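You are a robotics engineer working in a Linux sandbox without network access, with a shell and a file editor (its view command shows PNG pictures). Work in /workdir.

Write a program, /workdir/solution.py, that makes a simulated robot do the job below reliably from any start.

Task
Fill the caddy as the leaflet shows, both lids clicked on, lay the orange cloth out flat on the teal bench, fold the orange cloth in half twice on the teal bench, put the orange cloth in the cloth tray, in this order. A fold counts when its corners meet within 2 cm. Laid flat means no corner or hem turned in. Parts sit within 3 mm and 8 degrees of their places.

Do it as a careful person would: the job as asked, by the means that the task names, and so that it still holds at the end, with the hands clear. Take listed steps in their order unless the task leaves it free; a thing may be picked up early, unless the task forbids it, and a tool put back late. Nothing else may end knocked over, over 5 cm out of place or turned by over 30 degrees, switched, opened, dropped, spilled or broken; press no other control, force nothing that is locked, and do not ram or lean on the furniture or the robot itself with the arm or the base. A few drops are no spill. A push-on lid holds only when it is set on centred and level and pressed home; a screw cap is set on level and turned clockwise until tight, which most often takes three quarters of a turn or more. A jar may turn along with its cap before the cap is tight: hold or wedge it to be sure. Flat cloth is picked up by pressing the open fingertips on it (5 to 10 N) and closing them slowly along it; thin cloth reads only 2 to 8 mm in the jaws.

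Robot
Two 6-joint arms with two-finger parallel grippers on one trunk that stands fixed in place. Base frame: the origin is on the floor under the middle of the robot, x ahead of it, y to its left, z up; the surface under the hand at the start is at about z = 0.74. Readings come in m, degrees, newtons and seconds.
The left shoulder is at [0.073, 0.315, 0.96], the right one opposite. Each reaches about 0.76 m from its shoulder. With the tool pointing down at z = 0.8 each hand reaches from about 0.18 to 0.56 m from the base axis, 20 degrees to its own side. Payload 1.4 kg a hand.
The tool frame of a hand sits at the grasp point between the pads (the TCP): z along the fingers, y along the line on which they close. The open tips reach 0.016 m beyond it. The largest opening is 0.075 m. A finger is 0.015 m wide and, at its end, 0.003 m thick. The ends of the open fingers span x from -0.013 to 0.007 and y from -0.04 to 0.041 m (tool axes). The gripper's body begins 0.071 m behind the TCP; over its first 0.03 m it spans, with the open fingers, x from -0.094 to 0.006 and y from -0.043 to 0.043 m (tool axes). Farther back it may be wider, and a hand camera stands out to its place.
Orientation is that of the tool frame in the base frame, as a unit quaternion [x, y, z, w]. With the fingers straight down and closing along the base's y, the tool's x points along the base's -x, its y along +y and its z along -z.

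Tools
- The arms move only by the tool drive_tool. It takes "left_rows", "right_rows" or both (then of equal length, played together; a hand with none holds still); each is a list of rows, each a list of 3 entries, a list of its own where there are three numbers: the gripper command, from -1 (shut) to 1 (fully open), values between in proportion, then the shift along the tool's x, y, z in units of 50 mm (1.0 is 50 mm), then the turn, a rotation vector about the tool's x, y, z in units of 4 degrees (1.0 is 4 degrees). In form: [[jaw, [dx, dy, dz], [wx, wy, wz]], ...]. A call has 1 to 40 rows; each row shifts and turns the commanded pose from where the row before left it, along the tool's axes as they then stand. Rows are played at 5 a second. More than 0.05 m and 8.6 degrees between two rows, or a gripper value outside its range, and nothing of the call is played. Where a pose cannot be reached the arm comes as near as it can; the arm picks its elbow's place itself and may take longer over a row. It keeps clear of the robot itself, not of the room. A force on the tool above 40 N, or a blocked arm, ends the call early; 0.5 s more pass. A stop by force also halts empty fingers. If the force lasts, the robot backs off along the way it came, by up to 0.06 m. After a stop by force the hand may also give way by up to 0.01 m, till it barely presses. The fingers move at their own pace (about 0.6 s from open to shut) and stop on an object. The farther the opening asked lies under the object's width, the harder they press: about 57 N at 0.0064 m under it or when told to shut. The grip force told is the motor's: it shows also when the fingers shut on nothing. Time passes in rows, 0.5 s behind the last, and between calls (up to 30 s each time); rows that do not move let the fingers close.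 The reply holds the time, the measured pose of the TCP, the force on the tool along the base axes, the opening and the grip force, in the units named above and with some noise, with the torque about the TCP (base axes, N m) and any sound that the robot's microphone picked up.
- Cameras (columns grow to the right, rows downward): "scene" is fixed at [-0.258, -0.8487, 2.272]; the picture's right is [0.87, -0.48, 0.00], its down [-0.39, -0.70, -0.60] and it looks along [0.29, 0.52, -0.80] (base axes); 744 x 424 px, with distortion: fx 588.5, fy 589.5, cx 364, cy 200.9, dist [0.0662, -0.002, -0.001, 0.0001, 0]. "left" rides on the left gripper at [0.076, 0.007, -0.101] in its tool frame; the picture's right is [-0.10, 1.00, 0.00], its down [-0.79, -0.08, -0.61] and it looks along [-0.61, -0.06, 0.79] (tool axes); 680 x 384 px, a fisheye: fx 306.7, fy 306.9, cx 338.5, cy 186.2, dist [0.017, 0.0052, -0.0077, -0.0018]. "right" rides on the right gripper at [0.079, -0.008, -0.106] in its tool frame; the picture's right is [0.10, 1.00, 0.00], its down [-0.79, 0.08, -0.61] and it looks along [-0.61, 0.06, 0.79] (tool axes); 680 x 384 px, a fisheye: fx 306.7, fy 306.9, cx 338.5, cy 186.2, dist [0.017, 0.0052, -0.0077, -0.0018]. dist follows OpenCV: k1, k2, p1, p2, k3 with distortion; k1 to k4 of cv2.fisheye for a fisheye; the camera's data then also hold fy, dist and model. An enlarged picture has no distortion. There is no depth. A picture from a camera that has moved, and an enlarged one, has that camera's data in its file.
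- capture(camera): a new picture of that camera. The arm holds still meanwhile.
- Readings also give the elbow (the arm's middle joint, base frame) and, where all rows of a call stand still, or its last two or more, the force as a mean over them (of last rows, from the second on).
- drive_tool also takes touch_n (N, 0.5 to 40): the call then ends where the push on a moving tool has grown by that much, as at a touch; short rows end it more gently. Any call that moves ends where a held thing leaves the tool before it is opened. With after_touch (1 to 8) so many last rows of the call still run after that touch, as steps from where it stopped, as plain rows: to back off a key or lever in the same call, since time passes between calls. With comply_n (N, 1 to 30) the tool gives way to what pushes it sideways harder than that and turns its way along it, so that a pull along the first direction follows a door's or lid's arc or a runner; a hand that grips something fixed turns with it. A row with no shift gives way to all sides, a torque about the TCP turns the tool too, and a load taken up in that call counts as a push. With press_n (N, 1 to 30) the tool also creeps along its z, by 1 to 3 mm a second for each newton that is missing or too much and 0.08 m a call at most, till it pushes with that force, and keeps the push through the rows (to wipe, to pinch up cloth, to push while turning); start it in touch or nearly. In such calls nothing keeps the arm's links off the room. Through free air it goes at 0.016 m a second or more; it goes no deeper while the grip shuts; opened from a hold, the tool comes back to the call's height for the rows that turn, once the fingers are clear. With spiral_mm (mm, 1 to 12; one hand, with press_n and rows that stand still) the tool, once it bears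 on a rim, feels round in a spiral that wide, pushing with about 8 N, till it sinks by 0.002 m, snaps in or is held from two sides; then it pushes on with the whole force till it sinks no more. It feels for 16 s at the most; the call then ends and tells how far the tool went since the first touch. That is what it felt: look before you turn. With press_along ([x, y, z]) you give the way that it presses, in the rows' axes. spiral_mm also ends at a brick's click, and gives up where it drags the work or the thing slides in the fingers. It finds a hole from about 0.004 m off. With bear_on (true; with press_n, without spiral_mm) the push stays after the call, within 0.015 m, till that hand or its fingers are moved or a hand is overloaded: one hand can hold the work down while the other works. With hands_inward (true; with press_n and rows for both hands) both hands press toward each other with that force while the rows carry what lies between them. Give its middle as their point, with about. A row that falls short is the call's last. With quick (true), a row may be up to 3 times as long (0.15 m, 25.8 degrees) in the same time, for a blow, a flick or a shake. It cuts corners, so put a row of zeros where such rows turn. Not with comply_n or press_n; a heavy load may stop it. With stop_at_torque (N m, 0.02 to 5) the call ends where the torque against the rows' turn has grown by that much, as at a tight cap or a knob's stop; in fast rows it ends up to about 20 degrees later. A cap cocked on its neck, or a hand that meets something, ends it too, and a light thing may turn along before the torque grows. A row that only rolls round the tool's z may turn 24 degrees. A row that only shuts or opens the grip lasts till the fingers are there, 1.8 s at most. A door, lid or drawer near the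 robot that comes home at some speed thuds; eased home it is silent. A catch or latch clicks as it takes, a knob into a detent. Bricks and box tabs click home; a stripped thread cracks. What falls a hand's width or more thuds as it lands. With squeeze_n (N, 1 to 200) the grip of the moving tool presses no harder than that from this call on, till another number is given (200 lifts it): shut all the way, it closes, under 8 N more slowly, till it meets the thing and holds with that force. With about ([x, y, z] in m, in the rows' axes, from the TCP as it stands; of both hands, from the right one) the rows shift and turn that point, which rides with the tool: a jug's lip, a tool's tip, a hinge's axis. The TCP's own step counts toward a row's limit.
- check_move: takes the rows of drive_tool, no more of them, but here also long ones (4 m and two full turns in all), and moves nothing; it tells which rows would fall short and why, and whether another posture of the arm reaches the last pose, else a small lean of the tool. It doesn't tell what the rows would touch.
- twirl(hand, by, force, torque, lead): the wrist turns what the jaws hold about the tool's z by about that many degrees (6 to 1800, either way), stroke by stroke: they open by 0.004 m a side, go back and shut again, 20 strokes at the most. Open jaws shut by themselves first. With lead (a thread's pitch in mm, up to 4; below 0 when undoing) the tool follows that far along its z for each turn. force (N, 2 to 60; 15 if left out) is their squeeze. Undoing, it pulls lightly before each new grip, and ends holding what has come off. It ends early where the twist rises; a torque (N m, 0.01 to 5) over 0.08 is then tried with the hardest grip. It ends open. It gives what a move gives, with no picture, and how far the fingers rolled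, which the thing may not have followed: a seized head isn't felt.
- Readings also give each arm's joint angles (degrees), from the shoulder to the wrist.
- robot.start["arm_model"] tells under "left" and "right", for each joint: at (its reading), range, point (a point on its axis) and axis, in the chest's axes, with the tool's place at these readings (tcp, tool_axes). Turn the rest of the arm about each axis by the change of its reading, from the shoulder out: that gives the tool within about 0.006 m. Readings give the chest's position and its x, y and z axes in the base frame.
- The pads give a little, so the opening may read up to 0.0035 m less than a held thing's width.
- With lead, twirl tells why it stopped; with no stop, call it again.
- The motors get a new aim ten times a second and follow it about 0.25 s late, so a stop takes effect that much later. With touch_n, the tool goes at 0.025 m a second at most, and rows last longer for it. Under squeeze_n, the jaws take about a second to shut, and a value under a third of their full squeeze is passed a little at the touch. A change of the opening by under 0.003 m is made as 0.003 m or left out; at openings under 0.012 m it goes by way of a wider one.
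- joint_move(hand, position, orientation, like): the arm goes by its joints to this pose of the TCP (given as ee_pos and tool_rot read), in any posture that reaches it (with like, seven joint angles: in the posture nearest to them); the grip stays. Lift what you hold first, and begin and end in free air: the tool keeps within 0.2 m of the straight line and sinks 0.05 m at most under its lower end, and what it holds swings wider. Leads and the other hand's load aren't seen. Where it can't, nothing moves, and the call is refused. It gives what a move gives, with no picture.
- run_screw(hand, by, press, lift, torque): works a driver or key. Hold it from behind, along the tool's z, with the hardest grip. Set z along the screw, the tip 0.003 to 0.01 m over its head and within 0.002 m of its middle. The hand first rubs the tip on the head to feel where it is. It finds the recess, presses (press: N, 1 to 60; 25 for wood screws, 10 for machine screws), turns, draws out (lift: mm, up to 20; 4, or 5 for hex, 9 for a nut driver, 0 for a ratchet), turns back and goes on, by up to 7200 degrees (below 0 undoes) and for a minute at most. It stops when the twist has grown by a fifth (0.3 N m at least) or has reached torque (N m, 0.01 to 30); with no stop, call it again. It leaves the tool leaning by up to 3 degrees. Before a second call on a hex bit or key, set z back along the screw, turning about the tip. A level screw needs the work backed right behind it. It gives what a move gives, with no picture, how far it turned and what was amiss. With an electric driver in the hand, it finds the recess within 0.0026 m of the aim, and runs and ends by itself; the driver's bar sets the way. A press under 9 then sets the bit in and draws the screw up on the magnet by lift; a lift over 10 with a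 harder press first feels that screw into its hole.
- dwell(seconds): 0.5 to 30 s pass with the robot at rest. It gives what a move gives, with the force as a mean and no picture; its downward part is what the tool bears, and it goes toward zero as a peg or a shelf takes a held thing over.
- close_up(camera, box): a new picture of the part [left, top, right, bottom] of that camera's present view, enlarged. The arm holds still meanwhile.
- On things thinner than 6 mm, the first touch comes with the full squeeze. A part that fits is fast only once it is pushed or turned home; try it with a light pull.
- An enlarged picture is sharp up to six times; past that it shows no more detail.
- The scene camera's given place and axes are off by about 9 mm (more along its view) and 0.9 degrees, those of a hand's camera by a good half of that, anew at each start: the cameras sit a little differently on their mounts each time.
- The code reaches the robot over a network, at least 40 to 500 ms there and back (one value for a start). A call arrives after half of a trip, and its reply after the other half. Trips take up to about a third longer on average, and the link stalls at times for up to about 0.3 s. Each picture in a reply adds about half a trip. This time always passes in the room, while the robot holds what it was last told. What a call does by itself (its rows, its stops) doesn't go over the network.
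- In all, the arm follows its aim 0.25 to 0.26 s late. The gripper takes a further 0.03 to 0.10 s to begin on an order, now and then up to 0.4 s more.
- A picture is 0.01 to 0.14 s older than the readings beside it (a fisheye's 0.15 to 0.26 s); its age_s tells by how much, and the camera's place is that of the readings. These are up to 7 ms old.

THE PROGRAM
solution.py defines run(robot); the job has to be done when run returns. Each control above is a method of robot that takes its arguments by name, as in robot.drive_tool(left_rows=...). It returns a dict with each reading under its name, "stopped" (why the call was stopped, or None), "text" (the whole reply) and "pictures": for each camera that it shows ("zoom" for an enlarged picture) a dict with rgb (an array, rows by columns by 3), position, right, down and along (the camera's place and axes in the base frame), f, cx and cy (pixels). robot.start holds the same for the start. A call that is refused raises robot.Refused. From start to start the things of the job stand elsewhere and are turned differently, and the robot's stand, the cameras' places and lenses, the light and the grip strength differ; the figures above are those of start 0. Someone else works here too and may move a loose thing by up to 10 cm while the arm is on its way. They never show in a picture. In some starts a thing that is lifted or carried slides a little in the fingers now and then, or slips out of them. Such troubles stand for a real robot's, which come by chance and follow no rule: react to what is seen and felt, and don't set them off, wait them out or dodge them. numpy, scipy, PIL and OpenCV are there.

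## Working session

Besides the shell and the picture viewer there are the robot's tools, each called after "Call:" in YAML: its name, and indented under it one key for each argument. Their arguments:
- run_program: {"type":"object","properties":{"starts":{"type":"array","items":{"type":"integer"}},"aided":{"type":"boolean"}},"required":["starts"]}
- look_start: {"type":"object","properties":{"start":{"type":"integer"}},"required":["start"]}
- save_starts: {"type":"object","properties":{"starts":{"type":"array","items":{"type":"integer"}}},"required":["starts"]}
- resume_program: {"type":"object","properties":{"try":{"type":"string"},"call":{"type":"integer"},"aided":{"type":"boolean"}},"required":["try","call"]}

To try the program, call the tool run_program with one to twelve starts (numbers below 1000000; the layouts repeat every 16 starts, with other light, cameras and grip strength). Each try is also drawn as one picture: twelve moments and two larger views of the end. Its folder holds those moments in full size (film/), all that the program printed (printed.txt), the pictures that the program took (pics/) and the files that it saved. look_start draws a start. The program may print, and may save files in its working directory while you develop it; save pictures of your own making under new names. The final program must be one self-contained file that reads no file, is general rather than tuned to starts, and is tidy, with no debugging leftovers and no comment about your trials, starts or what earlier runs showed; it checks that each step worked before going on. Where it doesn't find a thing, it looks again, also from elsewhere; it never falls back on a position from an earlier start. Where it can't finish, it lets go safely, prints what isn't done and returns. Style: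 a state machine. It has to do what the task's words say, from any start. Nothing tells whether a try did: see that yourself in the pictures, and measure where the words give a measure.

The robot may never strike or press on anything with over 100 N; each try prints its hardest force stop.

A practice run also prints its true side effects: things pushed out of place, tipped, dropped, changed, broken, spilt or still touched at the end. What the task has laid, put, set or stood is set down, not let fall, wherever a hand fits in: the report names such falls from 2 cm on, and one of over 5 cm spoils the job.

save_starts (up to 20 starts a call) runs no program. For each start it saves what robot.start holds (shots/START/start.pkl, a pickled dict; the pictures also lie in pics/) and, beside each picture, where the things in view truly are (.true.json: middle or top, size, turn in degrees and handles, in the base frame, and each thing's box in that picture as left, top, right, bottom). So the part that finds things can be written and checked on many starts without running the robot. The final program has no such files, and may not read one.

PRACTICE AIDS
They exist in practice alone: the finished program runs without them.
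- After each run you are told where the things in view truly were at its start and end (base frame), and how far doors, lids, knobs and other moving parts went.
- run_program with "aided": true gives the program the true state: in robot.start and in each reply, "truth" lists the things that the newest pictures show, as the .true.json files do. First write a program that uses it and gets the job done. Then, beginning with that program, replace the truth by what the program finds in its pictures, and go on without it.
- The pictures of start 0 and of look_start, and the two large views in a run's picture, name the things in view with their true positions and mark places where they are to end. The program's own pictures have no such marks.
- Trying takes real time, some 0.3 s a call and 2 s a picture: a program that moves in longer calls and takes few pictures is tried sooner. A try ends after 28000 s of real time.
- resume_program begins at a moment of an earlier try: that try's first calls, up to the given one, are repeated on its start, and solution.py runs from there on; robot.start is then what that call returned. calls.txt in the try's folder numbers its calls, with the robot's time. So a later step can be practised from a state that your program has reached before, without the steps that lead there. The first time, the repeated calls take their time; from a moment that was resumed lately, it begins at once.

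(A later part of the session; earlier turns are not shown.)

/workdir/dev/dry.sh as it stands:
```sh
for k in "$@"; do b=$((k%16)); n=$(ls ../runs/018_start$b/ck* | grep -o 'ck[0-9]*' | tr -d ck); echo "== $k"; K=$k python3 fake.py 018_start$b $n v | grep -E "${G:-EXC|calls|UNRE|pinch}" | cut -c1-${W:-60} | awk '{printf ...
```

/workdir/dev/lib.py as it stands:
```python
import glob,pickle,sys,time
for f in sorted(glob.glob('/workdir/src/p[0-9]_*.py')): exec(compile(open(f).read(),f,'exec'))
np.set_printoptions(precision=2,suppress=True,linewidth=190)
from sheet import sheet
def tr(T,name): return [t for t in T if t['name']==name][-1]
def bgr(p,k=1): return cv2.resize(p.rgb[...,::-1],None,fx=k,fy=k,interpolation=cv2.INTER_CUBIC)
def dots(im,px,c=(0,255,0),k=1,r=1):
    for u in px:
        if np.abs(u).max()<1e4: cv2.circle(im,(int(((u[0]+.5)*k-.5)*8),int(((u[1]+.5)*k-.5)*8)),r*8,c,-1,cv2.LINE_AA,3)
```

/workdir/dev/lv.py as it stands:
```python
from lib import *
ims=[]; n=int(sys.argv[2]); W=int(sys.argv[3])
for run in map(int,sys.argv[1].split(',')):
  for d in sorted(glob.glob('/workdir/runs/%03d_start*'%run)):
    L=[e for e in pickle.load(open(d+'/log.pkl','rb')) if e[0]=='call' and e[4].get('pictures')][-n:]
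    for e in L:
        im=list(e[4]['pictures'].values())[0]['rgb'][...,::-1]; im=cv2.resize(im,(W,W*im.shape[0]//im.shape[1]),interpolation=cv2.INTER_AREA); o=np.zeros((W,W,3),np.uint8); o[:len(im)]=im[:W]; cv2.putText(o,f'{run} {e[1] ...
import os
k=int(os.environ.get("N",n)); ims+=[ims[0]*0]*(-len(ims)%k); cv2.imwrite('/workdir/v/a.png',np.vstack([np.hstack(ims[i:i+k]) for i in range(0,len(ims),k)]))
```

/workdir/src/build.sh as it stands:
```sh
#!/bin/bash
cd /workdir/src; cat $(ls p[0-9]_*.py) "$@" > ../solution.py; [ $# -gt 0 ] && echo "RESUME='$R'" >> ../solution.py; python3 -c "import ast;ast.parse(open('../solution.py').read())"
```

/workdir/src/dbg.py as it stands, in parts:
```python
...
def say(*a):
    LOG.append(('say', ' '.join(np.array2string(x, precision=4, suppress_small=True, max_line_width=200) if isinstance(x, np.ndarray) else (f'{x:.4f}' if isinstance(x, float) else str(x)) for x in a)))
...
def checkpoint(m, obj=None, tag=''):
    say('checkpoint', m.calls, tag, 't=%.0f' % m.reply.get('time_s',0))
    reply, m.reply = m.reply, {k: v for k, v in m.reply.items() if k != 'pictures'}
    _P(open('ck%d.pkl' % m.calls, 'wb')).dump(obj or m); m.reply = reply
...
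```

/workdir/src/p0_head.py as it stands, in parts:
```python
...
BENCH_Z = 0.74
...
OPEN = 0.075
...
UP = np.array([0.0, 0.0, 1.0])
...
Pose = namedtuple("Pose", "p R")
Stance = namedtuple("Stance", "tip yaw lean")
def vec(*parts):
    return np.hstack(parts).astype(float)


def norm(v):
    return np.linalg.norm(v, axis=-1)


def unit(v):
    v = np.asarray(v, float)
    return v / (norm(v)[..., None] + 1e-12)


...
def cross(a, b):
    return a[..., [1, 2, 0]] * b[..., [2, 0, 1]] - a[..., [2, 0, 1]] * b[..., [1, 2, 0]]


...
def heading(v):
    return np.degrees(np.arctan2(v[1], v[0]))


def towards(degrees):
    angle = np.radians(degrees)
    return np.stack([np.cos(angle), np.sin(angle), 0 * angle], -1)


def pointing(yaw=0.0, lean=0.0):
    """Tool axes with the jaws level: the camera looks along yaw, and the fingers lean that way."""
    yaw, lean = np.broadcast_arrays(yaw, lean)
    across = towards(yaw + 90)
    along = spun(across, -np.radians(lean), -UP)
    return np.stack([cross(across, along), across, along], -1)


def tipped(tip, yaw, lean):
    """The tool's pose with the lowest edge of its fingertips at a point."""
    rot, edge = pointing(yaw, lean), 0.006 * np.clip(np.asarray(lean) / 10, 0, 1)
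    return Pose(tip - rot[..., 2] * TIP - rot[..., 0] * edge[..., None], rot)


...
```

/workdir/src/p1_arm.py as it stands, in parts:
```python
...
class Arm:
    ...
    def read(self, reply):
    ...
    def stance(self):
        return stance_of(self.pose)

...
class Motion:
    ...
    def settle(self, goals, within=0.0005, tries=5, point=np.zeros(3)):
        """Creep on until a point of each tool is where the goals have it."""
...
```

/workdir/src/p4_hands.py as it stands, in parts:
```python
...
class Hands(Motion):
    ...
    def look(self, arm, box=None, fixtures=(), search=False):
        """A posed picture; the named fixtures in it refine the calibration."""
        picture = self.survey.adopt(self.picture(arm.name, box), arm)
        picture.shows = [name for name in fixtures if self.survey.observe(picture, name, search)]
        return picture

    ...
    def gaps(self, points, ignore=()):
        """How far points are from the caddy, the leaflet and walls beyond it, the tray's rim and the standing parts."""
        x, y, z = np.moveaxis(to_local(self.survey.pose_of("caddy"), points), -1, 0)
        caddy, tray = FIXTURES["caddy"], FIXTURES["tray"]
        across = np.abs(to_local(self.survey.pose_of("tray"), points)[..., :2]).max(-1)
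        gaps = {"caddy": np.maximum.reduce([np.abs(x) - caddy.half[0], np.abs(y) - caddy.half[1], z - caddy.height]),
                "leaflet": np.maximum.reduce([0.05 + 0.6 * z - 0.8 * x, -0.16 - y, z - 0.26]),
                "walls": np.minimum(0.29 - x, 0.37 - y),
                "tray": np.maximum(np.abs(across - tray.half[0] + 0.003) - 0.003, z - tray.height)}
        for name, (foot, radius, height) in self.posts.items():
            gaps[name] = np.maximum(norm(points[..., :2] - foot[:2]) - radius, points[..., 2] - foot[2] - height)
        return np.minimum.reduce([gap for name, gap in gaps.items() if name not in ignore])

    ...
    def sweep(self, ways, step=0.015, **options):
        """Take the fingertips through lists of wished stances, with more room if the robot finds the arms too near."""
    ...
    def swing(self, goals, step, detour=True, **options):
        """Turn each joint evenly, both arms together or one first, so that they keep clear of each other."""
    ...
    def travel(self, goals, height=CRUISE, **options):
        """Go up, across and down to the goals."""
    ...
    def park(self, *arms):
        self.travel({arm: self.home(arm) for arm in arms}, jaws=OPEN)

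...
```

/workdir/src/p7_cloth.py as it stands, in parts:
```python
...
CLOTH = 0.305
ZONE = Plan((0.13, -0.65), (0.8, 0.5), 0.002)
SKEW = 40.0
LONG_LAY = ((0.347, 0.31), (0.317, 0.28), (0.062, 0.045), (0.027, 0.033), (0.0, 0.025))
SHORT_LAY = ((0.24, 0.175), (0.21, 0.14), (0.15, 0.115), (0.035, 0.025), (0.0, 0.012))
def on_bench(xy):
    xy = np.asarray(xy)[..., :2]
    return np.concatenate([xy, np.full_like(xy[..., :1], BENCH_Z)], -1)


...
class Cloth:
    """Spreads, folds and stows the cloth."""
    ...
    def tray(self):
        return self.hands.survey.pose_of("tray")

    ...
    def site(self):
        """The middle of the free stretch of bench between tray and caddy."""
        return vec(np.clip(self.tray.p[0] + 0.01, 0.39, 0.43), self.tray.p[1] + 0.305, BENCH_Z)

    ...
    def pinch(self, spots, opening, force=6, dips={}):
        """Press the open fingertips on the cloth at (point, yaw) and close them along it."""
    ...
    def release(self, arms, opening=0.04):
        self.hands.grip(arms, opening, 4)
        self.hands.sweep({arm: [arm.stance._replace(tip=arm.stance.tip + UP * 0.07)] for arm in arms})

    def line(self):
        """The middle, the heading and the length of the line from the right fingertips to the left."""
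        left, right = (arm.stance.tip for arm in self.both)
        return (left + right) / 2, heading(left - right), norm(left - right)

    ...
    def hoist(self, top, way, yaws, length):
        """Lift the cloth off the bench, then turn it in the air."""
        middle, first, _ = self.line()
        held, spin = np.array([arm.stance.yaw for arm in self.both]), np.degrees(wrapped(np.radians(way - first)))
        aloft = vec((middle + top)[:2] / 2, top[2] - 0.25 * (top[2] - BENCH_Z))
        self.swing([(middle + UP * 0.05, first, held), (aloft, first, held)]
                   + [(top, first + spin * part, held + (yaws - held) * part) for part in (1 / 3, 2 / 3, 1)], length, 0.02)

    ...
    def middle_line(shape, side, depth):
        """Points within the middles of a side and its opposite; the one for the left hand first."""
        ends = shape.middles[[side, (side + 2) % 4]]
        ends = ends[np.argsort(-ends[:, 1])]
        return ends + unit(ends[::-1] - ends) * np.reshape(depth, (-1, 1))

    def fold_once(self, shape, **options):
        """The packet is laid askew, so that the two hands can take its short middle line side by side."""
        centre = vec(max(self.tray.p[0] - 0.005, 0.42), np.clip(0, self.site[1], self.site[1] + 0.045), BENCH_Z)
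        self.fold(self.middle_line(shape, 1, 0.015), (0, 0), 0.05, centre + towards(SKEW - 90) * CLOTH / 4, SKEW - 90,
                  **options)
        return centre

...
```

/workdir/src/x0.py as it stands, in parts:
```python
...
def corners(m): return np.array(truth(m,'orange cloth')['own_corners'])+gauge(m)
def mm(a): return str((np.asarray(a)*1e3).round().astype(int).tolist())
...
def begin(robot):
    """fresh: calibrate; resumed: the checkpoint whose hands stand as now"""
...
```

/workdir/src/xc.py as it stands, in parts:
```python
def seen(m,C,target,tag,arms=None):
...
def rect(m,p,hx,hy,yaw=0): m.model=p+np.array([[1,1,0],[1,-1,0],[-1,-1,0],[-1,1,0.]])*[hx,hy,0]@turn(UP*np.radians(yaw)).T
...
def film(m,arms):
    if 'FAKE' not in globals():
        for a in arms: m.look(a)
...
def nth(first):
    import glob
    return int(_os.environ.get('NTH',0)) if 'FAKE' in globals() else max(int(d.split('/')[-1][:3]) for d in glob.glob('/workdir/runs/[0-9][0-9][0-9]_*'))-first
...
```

```bash
cd /workdir/dev; cat ../runs/04[01]*/say.txt | grep -v fold1 | cut -c1-200; python3 fv.py 40,41 400 fold2; grep -h pinch ../runs/02[3-8]*/say.txt | grep -oE "[lr] -?[0-9]+/-?[0-9]+/-?[0-9]+ w[0-9.]+" | sed 's/.*\///' | sort -n | awk '$1>14{printf "%s:%s ",$1,$2}'
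```

```text
(0.06, 0.008, 0.003, 0.003, 5, 2)
  pinch 128 r 130/130/0 w1.8 [-1, 0, -2]
(np.float64(39.82996253853966), np.float64(0.0)) (np.float64(106.29698566389106), np.float64(43.366007396995826))
down w59.5 in [-7.4 52. ] z [-0.7  2.1]
shut w2.2 in [50.5 52.6] z [0.9 1.5]
  drop 141 l 12/-0 w2.2 [298, 46, 752] r 84/52 w1.7 [294, -49, 753]
fold2 150 open 0.2600 top 0.7800 A0.24 len [142, 137, 169, 171] span [95, 102, 114, 96] miss [66, 173, 129, 5] gaps [82, 101]
checkpoint 150  t=0
(0.014, 0.055, 0.11, 0, -0.01)
  pinch 126 r 83/83/0 w2.2 [-3, 1, -3]
  pinch 136 l -7/6/-4 w0.0 [2, -6, 1]
EXC Trouble('the cloth is not in the fingers') [('work', 1463), ('turnover', 1454), ('_p', 1395), ('pinch', 1227), ('check_hold', 1232)]
15:w0.0 15:w2.0 15:w2.7 16:w2.0 16:w3.4 17:w2.5 18:w0.0 20:w0.0 20:w0.0 20:w1.8 20:w1.9 20:w2.1 20:w2.1 20:w8.6 24:w1.6 24:w1.7 24:w1.8 24:w1.8 24:w1.8 24:w2.0 24:w2.1 24:w2.6 24:w9.2 25:w0.0 27:w0.0 27:w0.0 27:w3.1 28:w1.5 28:w1.8 28:w1.8 28:w1.8 28:w1.8 28:w2.5 28:w2.6 28:w2.7 28:w2.7 28:w7.4 29:w1.7 29:w1.7 29:w1.7 29:w1.8 29:w1.8 29:w2.5 30:w0.0 31:w0.0 31:w0.0 31:w1.8 31:w1.8 32:w0.0 32:w1.3 32:w1.5 32:w1.8 32:w1.9 32:w1.9 32:w2.0 32:w2.1 32:w2.2 32:w2.2 32:w2.2 32:w2.5 32:w2.6 32:w3.1 32:w6.1 32:w7.0 33:w1.8 33:w1.9 33:w2.5 33:w2.7 33:w2.9 33:w7.3 34:w0.0 34:w0.0 34:w3.4 35:w0.0 37:w2.0 37:w2.0 41:w0.0 44:w2.1 
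```

```bash
cd /workdir/dev; python3 fv.py 40 400 fold2; ls ../runs | tail -2
```

```text
040_start20
041_start20
```

View /workdir/v/a.png

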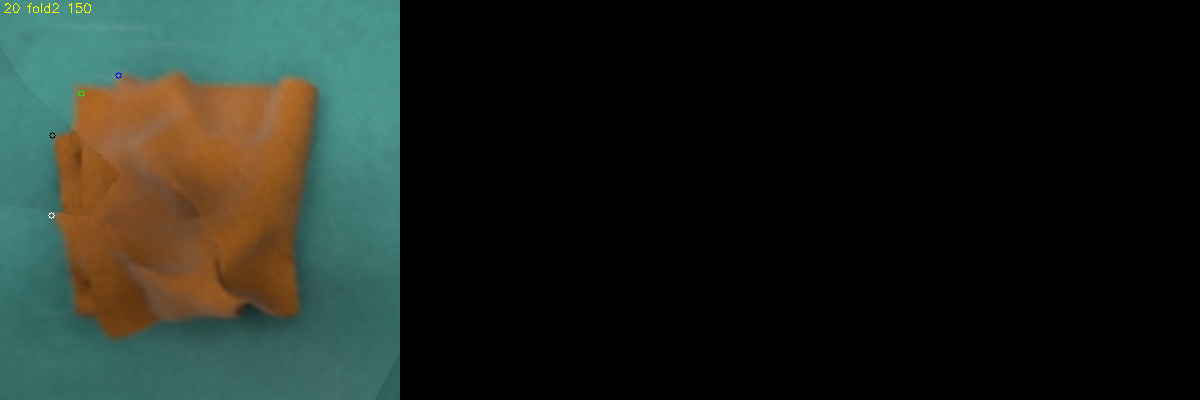

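```bash
cd /workdir/src; python3 - <<'E'
s=open('p7_cloth.py').read()
s=s.replace("SKEW = 40.0","SKEW = 28.0")
s=s.replace("centre = vec(max(self.tray.p[0] - 0.005, 0.42), np.clip(0, self.site[1], self.site[1] + 0.045), BENCH_Z)","centre = vec(0.46, np.clip(0, self.tray.p[1] + 0.27, self.tray.p[1] + 0.28 + 0.07 * (self.tray.p[0] > 0.41)), BENCH_Z)")
open('p7_cloth.py','w').write(s)
s=open('p4_hands.py').read()
s=s.replace("-0.16 - y, z - 0.26","-0.19 - y, z - 0.26")
open('p4_hands.py','w').write(s)
E
cat > x6.py <<'E'

def turnover(m,C,s,depth,opening,apex,spins,over=0.,low=.014,kd=(.014,.010),ko=.04):
    side=int(np.argmin(s.lengths[:2]+s.lengths[2:])); side+=2*(s.middles[side+2][0]<s.middles[side][0])
    (f,f2),(k,k2)=[s.corners[list(p)] for p in sorted([(side,(side+3)%4),((side+1)%4,(side+2)%4)],key=lambda p:-s.corners[p[0]][1])]
    u=unit(s.middles[(side+2)%4]-s.middles[side]); v=cross(UP,u); H=heading(u); L,R=C.both
    ends={L:f2-unit(u+v)*depth+u*over,R:k2-u*kd[0]+v*kd[1]+u*over}
    def tell(t): say(t,mm((corners(m)-f2)@np.array([u,v,UP]).T))
    tell('before'); m.park(R); L.strictness=5; C.pinch({L:(f+unit(u-v)*depth,H-45)},opening); L.strictness=1
    m.sweep({L:[L.stance._replace(tip=L.stance.tip+UP*.012)]}); R.strictness=4; C.pinch({R:(k+u*kd[0]+v*kd[1],H)},ko); R.strictness=1; film(m,[R]); tell('held'); ways={}
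    for arm,y1 in zip(C.both,H+np.array(spins)):
        st=arm.stance; ways[arm]=[Stance(vec((st.tip+(ends[arm]-st.tip)*f)[:2],BENCH_Z+h),st.yaw+(y1-st.yaw)*g,0) for f,h,g in ((.08,.3*apex,0),(.3,.8*apex,.2),(.5,apex,.5),(.7,.8*apex,.8),(.92,.35*apex,1),(1,low,1))]
    m.sweep(ways,.012,rest=1); g={a:tipped(vec(ends[a][:2],BENCH_Z+low),*a.stance[1:]) for a in C.both}; m.settle(g,.002,2); film(m,C.both); tell('laid'); C.release(C.both)
    return s.centre+u*.076,tell
VAR=[(.017,.06,.11,(-100,30),0)]
def work(robot):
    m=begin(robot); C=Cloth(m); v=VAR[nth(42)]; say(v)
    if not hasattr(m,'s1'):
        rect(m,C.site,.15,.15); s=seen(m,C,C.site,'r'); c=C.fold_once(s); rect(m,c,.15,.075,SKEW)
        m.s1=seen(m,C,c,'fold1'); checkpoint(m)
    c,tell=turnover(m,C,m.s1,*v); rect(m,c,.075,.075); s=seen(m,C,c,'fold2'); tell('end'); checkpoint(m)
E
R=024_start20/ck86 ./build.sh dbg.py x0.py xc.py x6.py; cd ../dev; G="EXC|UNR|calls|pinch|drop|np" W=120 bash dry.sh 4 12 7 13 14| cut -c1-900
```

```text
== 4
calls 51 t 109 |   pinch 43 l 90/84/2 w2.0 [-9, 9, -13] r 90/90/0 w2.0 [-8, 0, -10] |   drop 45 l -14/48 w2.0 [620, -72, 752] r 28/0 w2.0 [372, -204, 752] |   pinch 62 l -17/-17/-1 w2.0 [-2, 8, -17] |   pinch 70 r 28/28/-0 w2.0 [-2, -1, -9] |   drop 72 l -78/24 w2.0 [553, 49, 754] r 70/40 w2.0 [610, -65, 754] | 
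== 12
calls 51 t 110 |   pinch 45 l 90/78/2 w2.0 [-10, 10, -18] r 90/90/-1 w2.0 [-11, -3, -11] |   drop 47 l -8/48 w2.0 [622, -53, 752] r 28/0 w2.0 [369, -187, 752] |   pinch 64 l -17/-17/-1 w2.0 [-3, 8, -16] |   pinch 72 r 28/28/-1 w2.0 [-5, -2, -9] |   drop 74 l -78/24 w2.0 [552, 68, 754] r 70/40 w2.0 [610, -46, 754] | 
== 7

== 13

== 14
ls: cannot access '../runs/018_start7/ck*': No such file or directory
Traceback (most recent call last):
  File "/workdir/dev/fake.py", line 42, in <module>
    r=Fake(sys.argv[1],int(sys.argv[2])); G['run'](r); print('calls',r.n,'t %.0f'%r.t)
                       ~~~^^^^^^^^^^^^^
ValueError: invalid literal for int() with base 10: 'v'
ls: cannot access '../runs/018_start13/ck*': No such file or directory
Traceback (most recent call last):
  File "/workdir/dev/fake.py", line 42, in <module>
    r=Fake(sys.argv[1],int(sys.argv[2])); G['run'](r); print('calls',r.n,'t %.0f'%r.t)
                       ~~~^^^^^^^^^^^^^
ValueError: invalid literal for int() with base 10: 'v'
ls: cannot access '../runs/018_start14/ck*': No such file or directory
Traceback (most recent call last):
  File "/workdir/dev/fake.py", line 42, in <module>
    r=Fake(sys.argv[1],int(sys.argv[2])); G['run'](r); print('calls',r.n,'t %.0f'%r.t)
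                       ~~~^^^^^^^^^^^^^
ValueError: invalid literal for int() with base 10: 'v'
```

Call:
resume_program:
  try: "024_start20"
  call: 86
  aided: true

```text
start 20: the program ran to its end; ended at 349 s after 60 calls; force stops 0; side effects: none; picture: runs/042_start20/film.png
truly, at the start (base frame, m): blue pump dispenser middle [0.353, 0.221, 0.777], turned -99.0 degrees; white swab tube middle [0.337, 0.405, 0.779], turned -62.0 degrees; yellow cleaner dropper middle [0.336, 0.497, 0.785], turned -129.0 degrees; red dust blower middle [0.235, 0.38, 0.79], turned -4.0 degrees; steel dispenser lid middle [0.251, 0.295, 0.747], turned -146.0 degrees; green tube lid middle [0.488, 0.452, 0.747], turned 153.0 degrees; orange cloth middle [0.409, -0.073, 0.757], its own corners [[0.433, -0.067, 0.741], [0.447, -0.13, 0.74], [0.293, -0.056, 0.741], [0.367, 0.072, 0.742]], 31% lying open; teal bench top [0.49, 0.05, 0.74], turned -90.0 degrees; cloth tray top [0.385, -0.35, 0.744], turned -90.0 degrees; cleaning caddy middle [0.485, 0.31, 0.753], turned -90.0 degrees; leaflet middle [0.649, 0.372, 0.873], turned -93.0 degrees; cloth tray middle [0.385, -0.35, 0.752], turned -90.0 degrees
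truly, at the end (base frame, m): blue pump dispenser middle [0.353, 0.221, 0.777], turned -99.0 degrees; white swab tube middle [0.337, 0.405, 0.779], turned -62.0 degrees; yellow cleaner dropper middle [0.336, 0.497, 0.785], turned -129.0 degrees; red dust blower middle [0.235, 0.38, 0.79], turned -4.0 degrees; steel dispenser lid middle [0.251, 0.295, 0.747], turned -146.0 degrees; orange cloth middle [0.569, -0.042, 0.747], its own corners [[0.573, 0.045, 0.741], [0.576, 0.041, 0.741], [0.569, 0.024, 0.745], [0.566, 0.033, 0.75]], 22% lying open; teal bench top [0.49, 0.05, 0.74], turned -90.0 degrees; cloth tray top [0.385, -0.35, 0.744], turned -90.0 degrees; cloth tray middle [0.385, -0.35, 0.752], turned -90.0 degrees; cleaning caddy middle [0.485, 0.31, 0.753], turned -90.0 degrees; leaflet middle [0.649, 0.372, 0.873], turned -93.0 degrees
```

```bash
cd /workdir/dev; cat ../runs/042*/say.txt | cut -c1-200; python3 fv.py 42 400 fold
```

```text
(0.017, 0.06, 0.11, (-100, 30), 0)
r 92 open 0.9600 top 0.7550 A0.98 len [295, 302, 310, 307] span [215, 217, 210, 210] miss [4, 9, 3, 8] gaps [295]
  pinch 99 l 89/83/-0 w2.2 [1, 0, 1] r 89/89/-0 w2.3 [-1, -2, -2]
  drop 101 l -14/48 w2.2 [617, -71, 752] r 28/1 w2.3 [377, -204, 752]
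fold1 110 open 0.5000 top 0.7610 A0.50 len [156, 318, 147, 305] span [167, 181, 181, 169] miss [4, 160, 145, 5] gaps [2, 10]
checkpoint 110  t=0
before [[9, 0, 4], [9, -2, 3], [-301, -5, 5], [-300, 4, 8]]
  pinch 120 l -20/-20/0 w2.8 [2, -3, -1]
  pinch 130 r 25/31/12 w3.1 [-5, 8, -1]
held [[-10, 5, 5], [-6, 1, 4], [-293, -9, 9], [-296, 4, 17]]
laid [[-6, 6, 1], [-5, 1, 0], [-11, -10, 9], [-11, -7, 7]]
  drop 137 l -74/35 w2.8 [576, 27, 745] r 55/40 w2.3 [638, -81, 755]
fold2 146 open 0.2200 top 0.7730 A0.22 len [156, 145, 148, 130] span [104, 103, 93, 88] miss [92, 169, 135, 24] gaps [19, 22]
end [[-7, 6, 1], [-6, 1, 1], [-20, -11, 5], [-18, -2, 10]]
checkpoint 146  t=0
```

View /workdir/v/a.png

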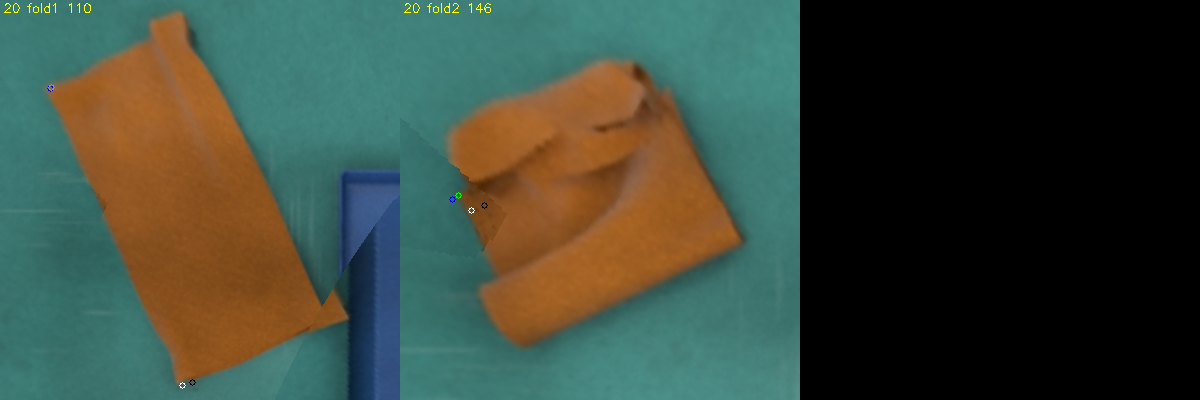

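```bash
cd /workdir/src; cat > x6.py <<'E'

def turnover(m,C,s,depth,opening,apex,spins,over=0.,low=.014,ky=30,kd=(.012,.010),ko=.045):
    side=int(np.argmin(s.lengths[:2]+s.lengths[2:])); side+=2*(s.middles[side+2][0]<s.middles[side][0])
    (f,f2),(k,k2)=[s.corners[list(p)] for p in sorted([(side,(side+3)%4),((side+1)%4,(side+2)%4)],key=lambda p:-s.corners[p[0]][1])]
    u=unit(s.middles[(side+2)%4]-s.middles[side]); v=cross(UP,u); H=heading(u); L,R=C.both
    def tell(t): say(t,mm((corners(m)-f2)@np.array([u,v,UP]).T))
    m.park(R); L.strictness=5; C.pinch({L:(f+unit(u-v)*depth,H-45)},opening); L.strictness=1
    m.sweep({L:[L.stance._replace(tip=L.stance.tip+UP*.012)]}); R.strictness=2; C.pinch({R:(k+u*kd[0]+v*kd[1],H+ky)},ko); R.strictness=L.strictness=2
    starts={a:on_bench(a.stance.tip) for a in C.both}; yaws=dict(zip(C.both,H+np.array(spins)))
    m.sweep({a:[Stance(starts[a]+UP*apex*g,a.stance.yaw+(yaws[a]-a.stance.yaw)*g,0) for g in (.3,1)] for a in C.both},.012,rest=1); film(m,C.both); tell('apex')
    c=corners(m); F=on_bench(c[np.argsort(-c@u)[:2]].mean(0)) if 'FAKE' not in globals() else f2-u*.08
    ends={L:F-v*depth*.9+u*over,R:F-v*(depth*.9+norm(starts[L]-starts[R]))+u*over}
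    m.sweep({a:[Stance(starts[a]+(ends[a]-starts[a])*f+UP*h,yaws[a],0) for f,h in ((.25,.85*apex),(.55,.04),(.75,.025),(1,low))] for a in C.both},.01,rest=1)
    g={a:tipped(ends[a]+UP*low,*a.stance[1:]) for a in C.both}; m.settle(g,.002,2); film(m,C.both); tell('laid'); C.release(C.both)
    return F-(u+v)*.076,tell
VAR=[(.017,.06,.13,(-100,95),-.005),(.017,.06,.13,(-100,95),-.02,.03)]
def work(robot):
    m=begin(robot); C=Cloth(m); v=VAR[nth(43)]; say(v)
    if not hasattr(m,'s1'):
        rect(m,C.site,.15,.15); s=seen(m,C,C.site,'r'); c=C.fold_once(s); rect(m,c,.15,.075,SKEW)
        m.s1=seen(m,C,c,'fold1'); checkpoint(m)
    c,tell=turnover(m,C,m.s1,*v); rect(m,c,.075,.075); s=seen(m,C,c,'fold2'); tell('end'); checkpoint(m)
E
R=042_start20/ck110 ./build.sh dbg.py x0.py xc.py x6.py; cd ../dev; G="EXC|UNR|calls|pinch|drop|np" W=120 bash dry.sh 4 | cut -c1-900
```

```text
== 4
calls 52 t 120 |   pinch 43 l 90/84/2 w2.0 [-9, 9, -13] r 90/90/0 w2.0 [-8, 0, -10] |   drop 45 l -14/48 w2.0 [620, -72, 752] r 28/0 w2.0 [372, -204, 752] |   pinch 62 l -17/-17/-1 w2.0 [-2, 8, -17] |   pinch 70 r 58/58/3 w2.0 [-5, -1, -8] |   drop 73 l -66/48 w2.0 [489, 12, 754] r 129/-0 w2.0 [553, -107, 754] | 
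```

Call:
resume_program:
  try: "042_start20"
  call: 110
  aided: true

```text
start 20: the program ran to its end; ended at 306 s after 18 calls; force stops 0; side effects: wiping cloth is still touched; picture: runs/043_start20/film.png
truly, at the start (base frame, m): blue pump dispenser middle [0.353, 0.221, 0.777], turned -99.0 degrees; white swab tube middle [0.337, 0.405, 0.779], turned -62.0 degrees; yellow cleaner dropper middle [0.336, 0.497, 0.785], turned -129.0 degrees; red dust blower middle [0.235, 0.38, 0.79], turned -4.0 degrees; steel dispenser lid middle [0.251, 0.295, 0.747], turned -146.0 degrees; green tube lid middle [0.488, 0.452, 0.747], turned 153.0 degrees; orange cloth middle [0.409, -0.073, 0.757], its own corners [[0.433, -0.067, 0.741], [0.447, -0.13, 0.74], [0.293, -0.056, 0.741], [0.367, 0.072, 0.742]], 31% lying open; teal bench top [0.49, 0.05, 0.74], turned -90.0 degrees; cloth tray top [0.385, -0.35, 0.744], turned -90.0 degrees; cleaning caddy middle [0.485, 0.31, 0.753], turned -90.0 degrees; leaflet middle [0.649, 0.372, 0.873], turned -93.0 degrees; cloth tray middle [0.385, -0.35, 0.752], turned -90.0 degrees
truly, at the end (base frame, m): blue pump dispenser middle [0.353, 0.221, 0.777], turned -99.0 degrees; yellow cleaner dropper middle [0.336, 0.497, 0.785], turned -129.0 degrees; steel dispenser lid middle [0.251, 0.295, 0.747], turned -146.0 degrees; green tube lid middle [0.488, 0.452, 0.747], turned 153.0 degrees; orange cloth middle [0.467, -0.088, 0.749], its own corners [[0.562, 0.048, 0.744], [0.571, 0.045, 0.743], [0.317, -0.088, 0.76], [0.321, -0.091, 0.754]], 46% lying open; teal bench top [0.49, 0.05, 0.74], turned -90.0 degrees; cloth tray top [0.385, -0.35, 0.744], turned -90.0 degrees; cloth tray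 middle [0.385, -0.35, 0.752], turned -90.0 degrees; cleaning caddy middle [0.485, 0.31, 0.753], turned -90.0 degrees
EXC Trouble('the cloth is not in the fingers')
```

Call:
resume_program:
  try: "042_start20"
  call: 110
  aided: true

```text
start 20: the program ran to its end; ended at 304 s after 20 calls; force stops 0; side effects: wiping cloth is still touched; picture: runs/044_start20/film.png
truly, at the start (base frame, m): blue pump dispenser middle [0.353, 0.221, 0.777], turned -99.0 degrees; white swab tube middle [0.337, 0.405, 0.779], turned -62.0 degrees; yellow cleaner dropper middle [0.336, 0.497, 0.785], turned -129.0 degrees; red dust blower middle [0.235, 0.38, 0.79], turned -4.0 degrees; steel dispenser lid middle [0.251, 0.295, 0.747], turned -146.0 degrees; green tube lid middle [0.488, 0.452, 0.747], turned 153.0 degrees; orange cloth middle [0.409, -0.073, 0.757], its own corners [[0.433, -0.067, 0.741], [0.447, -0.13, 0.74], [0.293, -0.056, 0.741], [0.367, 0.072, 0.742]], 31% lying open; teal bench top [0.49, 0.05, 0.74], turned -90.0 degrees; cloth tray top [0.385, -0.35, 0.744], turned -90.0 degrees; cleaning caddy middle [0.485, 0.31, 0.753], turned -90.0 degrees; leaflet middle [0.649, 0.372, 0.873], turned -93.0 degrees; cloth tray middle [0.385, -0.35, 0.752], turned -90.0 degrees
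truly, at the end (base frame, m): blue pump dispenser middle [0.353, 0.221, 0.777], turned -99.0 degrees; yellow cleaner dropper middle [0.336, 0.497, 0.785], turned -129.0 degrees; steel dispenser lid middle [0.251, 0.295, 0.747], turned -146.0 degrees; orange cloth middle [0.462, -0.09, 0.749], its own corners [[0.557, 0.047, 0.744], [0.566, 0.043, 0.744], [0.318, -0.087, 0.762], [0.321, -0.092, 0.757]], 46% lying open; teal bench top [0.49, 0.05, 0.74], turned -90.0 degrees; cloth tray top [0.385, -0.35, 0.744], turned -90.0 degrees; cloth tray middle [0.385, -0.35, 0.752], turned -90.0 degrees; cleaning caddy middle [0.485, 0.31, 0.753], turned -90.0 degrees
EXC Trouble('the cloth is not in the fingers')
```

```bash
cd /workdir/dev; cat ../runs/04[34]*/say.txt | cut -c1-200; python3 fv.py 43,44 400 fold2
```

```text
(0.017, 0.06, 0.13, (-100, 95), -0.005)
  pinch 120 l -20/-20/-0 w3.0 [-1, 0, -1]
  pinch 128 r 55/68/12 w0.7 [-7, 3, -1]
EXC Trouble('the cloth is not in the fingers') [('work', 1445), ('turnover', 1431), ('_p', 1395), ('pinch', 1227), ('check_hold', 1232)]
(0.017, 0.06, 0.13, (-100, 95), -0.02, 0.03)
  pinch 120 l -20/-20/-0 w2.8 [-2, 0, -1]
  pinch 130 r 55/72/4 w0.0 [-10, 1, -1]
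EXC Trouble('the cloth is not in the fingers') [('work', 1445), ('turnover', 1431), ('_p', 1395), ('pinch', 1227), ('check_hold', 1232)]Traceback (most recent call last):
  File "/workdir/dev/fv.py", line 17, in <module>
    k=int(os.environ.get("N",1400//W)); ims+=[ims[0]*0]*(-len(ims)%k); cv2.imwrite('/workdir/v/a.png',np.vstack([np.hstack(ims[i:i+k]) for i in range(0,len(ims),k)]))
                                              ~~~^^^
IndexError: list index out of range
```

```bash
cd /workdir/src; sed -i 's/ky=30,kd=(.012,.010),ko=.045/ky=0,kd=(.022,.010),ko=.045/; s/nth(43)/nth(45)/; s/R.strictness=2; C.pinch/R.strictness=4; C.pinch/' x6.py; R=042_start20/ck110 ./build.sh dbg.py x0.py xc.py x6.py
```

```text
(no output)
```

Call:
resume_program:
  try: "042_start20"
  call: 110
  aided: true

```text
start 20: the program ran to its end; ended at 336 s after 36 calls; force stops 0; side effects: none; picture: runs/045_start20/film.png
truly, at the start (base frame, m): blue pump dispenser middle [0.353, 0.221, 0.777], turned -99.0 degrees; white swab tube middle [0.337, 0.405, 0.779], turned -62.0 degrees; yellow cleaner dropper middle [0.336, 0.497, 0.785], turned -129.0 degrees; red dust blower middle [0.235, 0.38, 0.79], turned -4.0 degrees; steel dispenser lid middle [0.251, 0.295, 0.747], turned -146.0 degrees; green tube lid middle [0.488, 0.452, 0.747], turned 153.0 degrees; orange cloth middle [0.409, -0.073, 0.757], its own corners [[0.433, -0.067, 0.741], [0.447, -0.13, 0.74], [0.293, -0.056, 0.741], [0.367, 0.072, 0.742]], 31% lying open; teal bench top [0.49, 0.05, 0.74], turned -90.0 degrees; cloth tray top [0.385, -0.35, 0.744], turned -90.0 degrees; cleaning caddy middle [0.485, 0.31, 0.753], turned -90.0 degrees; leaflet middle [0.649, 0.372, 0.873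], turned -93.0 degrees; cloth tray middle [0.385, -0.35, 0.752], turned -90.0 degrees
truly, at the end (base frame, m): blue pump dispenser middle [0.353, 0.221, 0.777], turned -99.0 degrees; white swab tube middle [0.337, 0.405, 0.779], turned -62.0 degrees; yellow cleaner dropper middle [0.336, 0.497, 0.785], turned -129.0 degrees; red dust blower middle [0.235, 0.38, 0.79], turned -4.0 degrees; steel dispenser lid middle [0.251, 0.295, 0.747], turned -146.0 degrees; orange cloth middle [0.49, -0.073, 0.748], its own corners [[0.498, 0.021, 0.742], [0.499, 0.016, 0.741], [0.488, -0.01, 0.745], [0.483, -0.001, 0.756]], 22% lying open; teal bench top [0.49, 0.05, 0.74], turned -90.0 degrees; cloth tray top [0.385, -0.35, 0.744], turned -90.0 degrees; cloth tray middle [0.385, -0.35, 0.752], turned -90.0 degrees; cleaning caddy middle [0.485, 0.31, 0.753], turned -90.0 degrees
```

```bash
cd /workdir/dev; cat ../runs/045*/say.txt | cut -c1-200; N=3 python3 lv.py 45 6 460; cp ../v/a.png ../v/b.png; python3 fv.py 45 400 fold2
```

```text
(0.017, 0.06, 0.13, (-100, 95), -0.005)
  pinch 118 l -20/-20/0 w3.4 [0, -1, -1]
  pinch 128 r 25/31/12 w1.8 [-5, 8, -1]
apex [[-93, 15, 5], [-88, 10, 4], [-292, -10, 131], [-291, 0, 141]]
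laid [[-88, 15, 1], [-87, 10, 1], [-97, -3, 19], [-96, 7, 29]]
  drop 137 l -75/28 w2.0 [495, -1, 754] r 102/29 w1.7 [549, -108, 758]
fold2 146 open 0.2200 top 0.7720 A0.21 len [159, 121, 147, 145] span [102, 91, 97, 93] miss [102, 160, 139, 2] gaps [30, 33]
end [[-85, 16, 2], [-86, 11, 1], [-107, -8, 5], [-108, 2, 16]]
checkpoint 146  t=0
```

View /workdir/v/b.png

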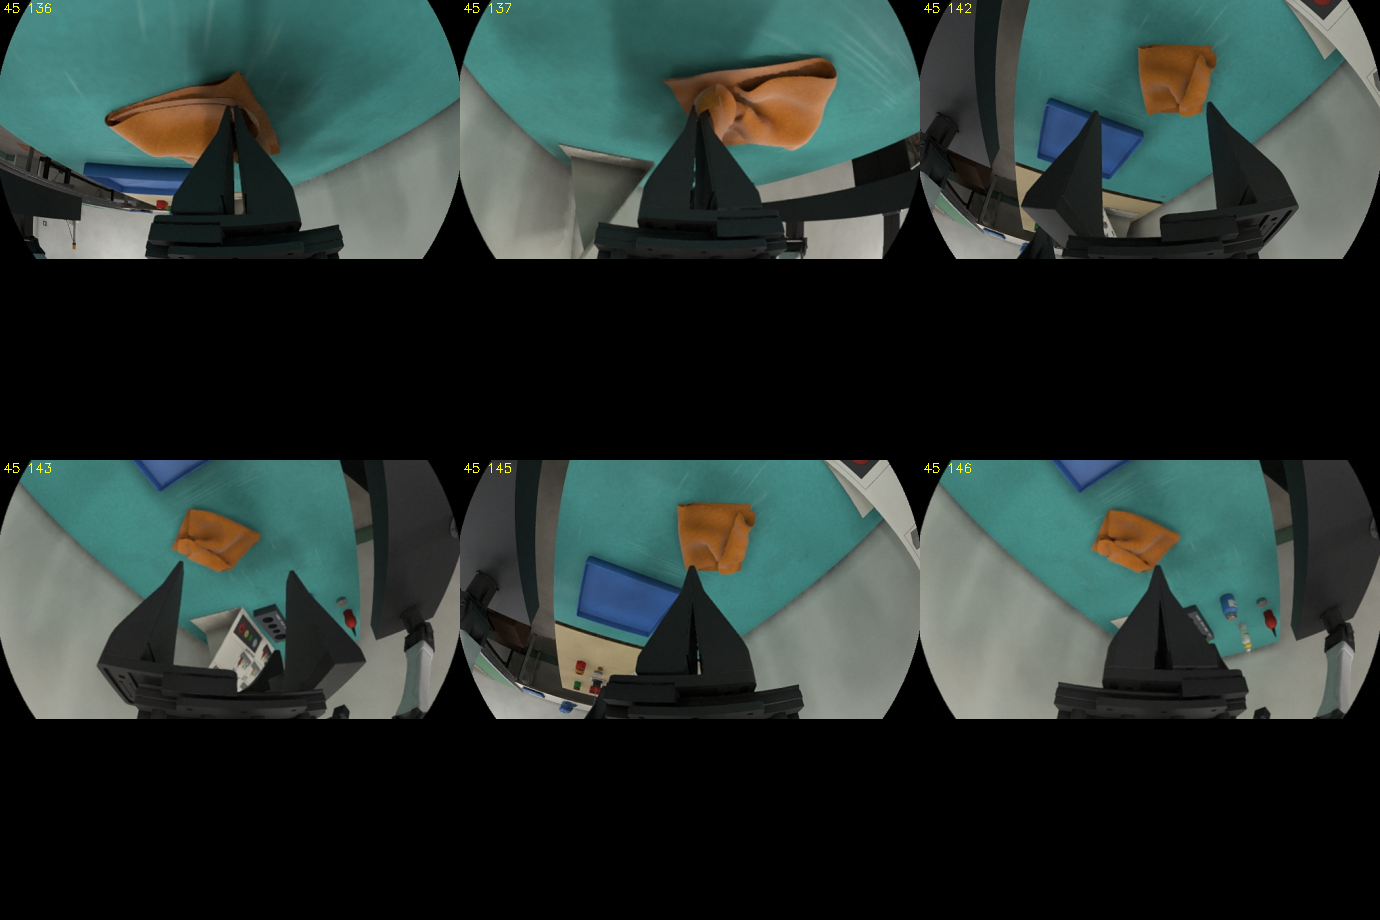

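View /workdir/v/a.png

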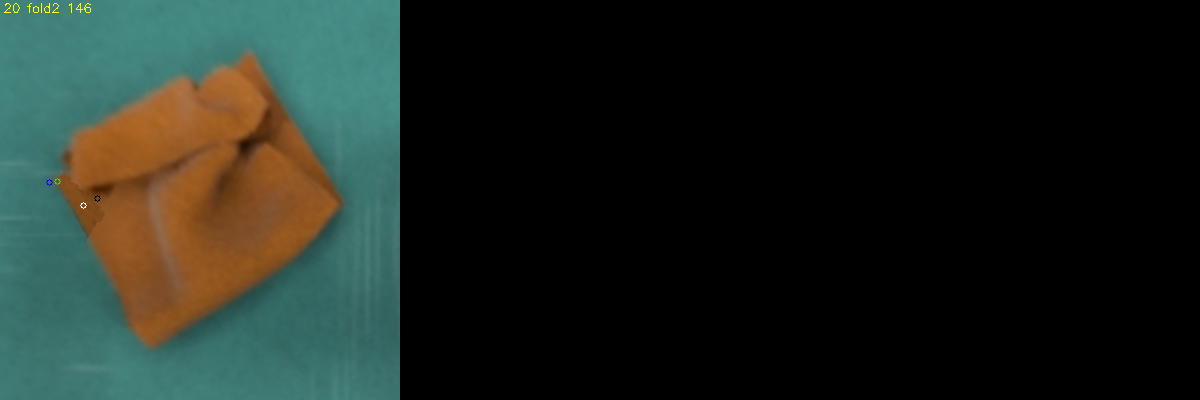

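```bash
cd /workdir/src; cp x6.py x7.py; cat > x6.py <<'E'

def work(robot):
    m=begin(robot); C=Cloth(m); L,R=C.both
    if not hasattr(m,'s1'): rect(m,vec(.46,-.07,.74),.15,.075,SKEW); m.s1=seen(m,C,C.site,'fold1')
    s=m.s1; side=int(np.argmax(s.lengths[:2]+s.lengths[2:])); e=C.middle_line(s,side,0); inward=unit(e[1]-e[0]); first=heading(-inward); u=cross(UP,inward)
    def tell(t): say(t,mm((corners(m)-e[0])@np.array([u,inward,UP]).T))
    m.park(L); C.pinch({R:(e[1]-inward*.016,first)},.05); p=on_bench(R.stance.tip)
    m.sweep({R:[Stance(p+UP*.02,first,30)]})
    m.travel({L:Pose(e[0]-inward*.09+UP*.11,pointing(first-180,15))},.85,jaws=OPEN,rest=1); m.look(L,[200,0,480,240]); tell(0)
    for h,f in ((.06,.01),(.09,.03),(.115,.05)):
        m.sweep({R:[Stance(p+UP*h-inward*f,first,30)]},.01,rest=1); m.look(L,[200,0,480,240]); tell(h); checkpoint(m)
E
R=042_start20/ck110 ./build.sh dbg.py x0.py xc.py x6.py; cd ../dev; G="EXC|UNR|calls|pinch|drop|np" W=120 bash dry.sh 4 | cut -c1-900
```

```text
== 4
calls 23 t 37 |   pinch 44 r 118/118/1 w2.0 [-13, -3, -18] | 
```

Call:
resume_program:
  try: "042_start20"
  call: 110
  aided: true

```text
start 20: the program ran to its end; ended at 295 s after 18 calls; force stops 0; side effects: wiping cloth is still touched; picture: runs/046_start20/film.png
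truly, at the start (base frame, m): blue pump dispenser middle [0.353, 0.221, 0.777], turned -99.0 degrees; white swab tube middle [0.337, 0.405, 0.779], turned -62.0 degrees; yellow cleaner dropper middle [0.336, 0.497, 0.785], turned -129.0 degrees; red dust blower middle [0.235, 0.38, 0.79], turned -4.0 degrees; steel dispenser lid middle [0.251, 0.295, 0.747], turned -146.0 degrees; green tube lid middle [0.488, 0.452, 0.747], turned 153.0 degrees; orange cloth middle [0.409, -0.073, 0.757], its own corners [[0.433, -0.067, 0.741], [0.447, -0.13, 0.74], [0.293, -0.056, 0.741], [0.367, 0.072, 0.742]], 31% lying open; teal bench top [0.49, 0.05, 0.74], turned -90.0 degrees; cloth tray top [0.385, -0.35, 0.744], turned -90.0 degrees; cleaning caddy middle [0.485, 0.31, 0.753], turned -90.0 degrees; leaflet middle [0.649, 0.372, 0.873], turned -93.0 degrees; cloth tray middle [0.385, -0.35, 0.752], turned -90.0 degrees
truly, at the end (base frame, m): blue pump dispenser middle [0.353, 0.221, 0.777], turned -99.0 degrees; white swab tube middle [0.337, 0.405, 0.779], turned -62.0 degrees; yellow cleaner dropper middle [0.336, 0.497, 0.785], turned -129.0 degrees; red dust blower middle [0.235, 0.38, 0.79], turned -4.0 degrees; steel dispenser lid middle [0.251, 0.295, 0.747], turned -146.0 degrees; orange cloth middle [0.472, -0.075, 0.782], its own corners [[0.535, -0.012, 0.742], [0.577, -0.006, 0.752], [0.342, -0.114, 0.744], [0.365, -0.078, 0.742]], 29% lying open; teal bench top [0.49, 0.05, 0.74], turned -90.0 degrees; cloth tray top [0.385, -0.35, 0.744], turned -90.0 degrees; cleaning caddy middle [0.485, 0.31, 0.753], turned -90.0 degrees; cloth tray middle [0.385, -0.35, 0.752], turned -90.0 degrees; leaflet middle [0.649, 0.372, 0.873], turned -93.0 degrees
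```

```bash
cd /workdir/dev; cat ../runs/046*/say.txt | cut -c1-200; python3 lv.py 46 4 370
```

```text
  pinch 119 r 118/118/0 w2.2 [0, 1, -3]
0 [[148, 23, 5], [158, 22, 11], [-146, 10, 5], [-132, 6, 8]]
0.0600 [[133, 26, 4], [156, 27, 12], [-146, 15, 5], [-121, 10, 8]]
checkpoint 124  t=0
0.0900 [[104, 30, 3], [144, 39, 12], [-141, 26, 5], [-106, 14, 3]]
checkpoint 126  t=0
0.1150 [[86, 36, 2], [126, 50, 12], [-133, 37, 4], [-96, 16, 2]]
checkpoint 128  t=0
```

View /workdir/v/a.png

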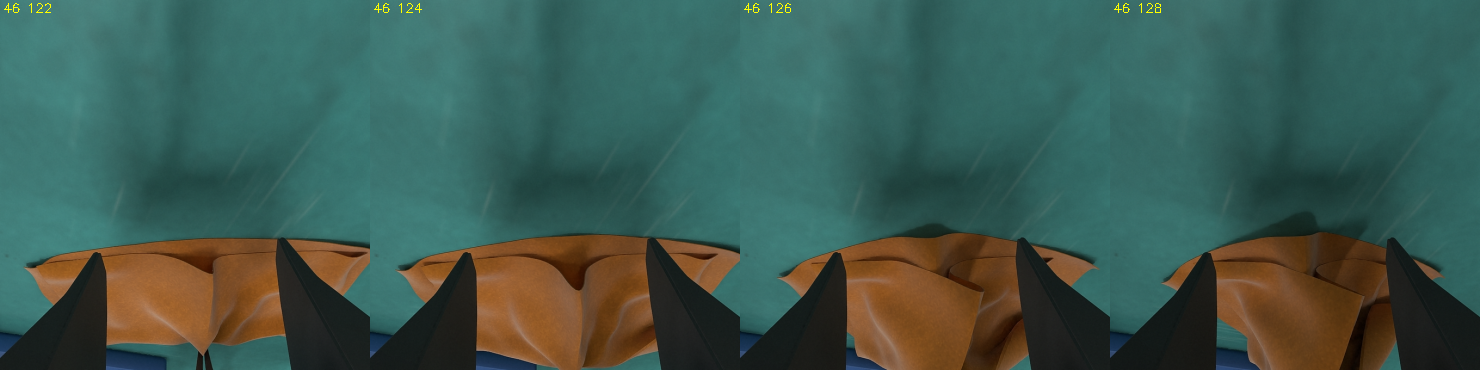

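```bash
cd /workdir/src; cat > x6.py <<'E'

def hung(m,C,s,ro,rd,h,lo,ld,stretch):
    L,R=C.both
    side=int(np.argmax(s.lengths[:2]+s.lengths[2:])); e=C.middle_line(s,side,0); inward=unit(e[1]-e[0]); first=heading(-inward); u=cross(UP,inward)
    def tell(t): say(t,mm((corners(m)-e[0])@np.array([u,inward,UP]).T))
    m.park(L); C.pinch({R:(e[1]-inward*rd,first)},ro); p=on_bench(R.stance.tip)
    m.sweep({R:[Stance(p+UP*h,first,40)]})
    m.travel({L:Pose(e[0]-inward*.07+UP*.11,pointing(first-180,15))},.85,jaws=OPEN,rest=1); m.look(L,[200,0,480,240]); tell('tent')
    c=corners(m); c=on_bench(c[[np.argmax(c@u),np.argmin(c@u)]]); M=c.mean(0) if 'FAKE' not in globals() else e[0]
    L.strictness=2; C.pinch({L:(M+inward*ld,first-180)},lo); L.strictness=1; m.look(L,[200,0,480,240]); tell('pinched')
    centre=vec(.37,0,BENCH_Z); way=180; crease=centre+towards(180)*CLOTH/4
    stops=[(crease-towards(way)*back+UP*h,90,np.array([-90,90.])) for back,h in SHORT_LAY]; length=max(C.line()[2],stretch); say(C.line()[2])
    C.hoist(*stops[0],length); m.look(L); tell('hung'); C.swing(stops[1:],length,.012); m.look(L); C.release(C.both); return centre,tell
VAR=[(.045,.016,.02,.045,.008,.118)]
def work(robot):
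    m=begin(robot); C=Cloth(m); v=VAR[nth(47)]; say(v)
    if not hasattr(m,'s1'): rect(m,vec(.46,-.07,.74),.15,.075,SKEW); m.s1=seen(m,C,C.site,'fold1')
    c,tell=hung(m,C,m.s1,*v); rect(m,c,.075,.075); s=seen(m,C,c,'fold2'); tell('end'); checkpoint(m)
E
R=042_start20/ck110 ./build.sh dbg.py x0.py xc.py x6.py; cd ../dev; G="EXC|UNR|calls|pinch |drop|np" W=120 bash dry.sh 4 | cut -c1-900
```

```text
== 4
calls 39 t 70 |   pinch 44 r 118/118/1 w2.0 [-13, -3, -18] |   pinch 54 l -62/-62/9 w2.0 [-10, 10, -19] |   drop 60 l -90/20 w2.0 [294, 71, 752] r 90/24 w2.0 [294, -71, 752] | 
```

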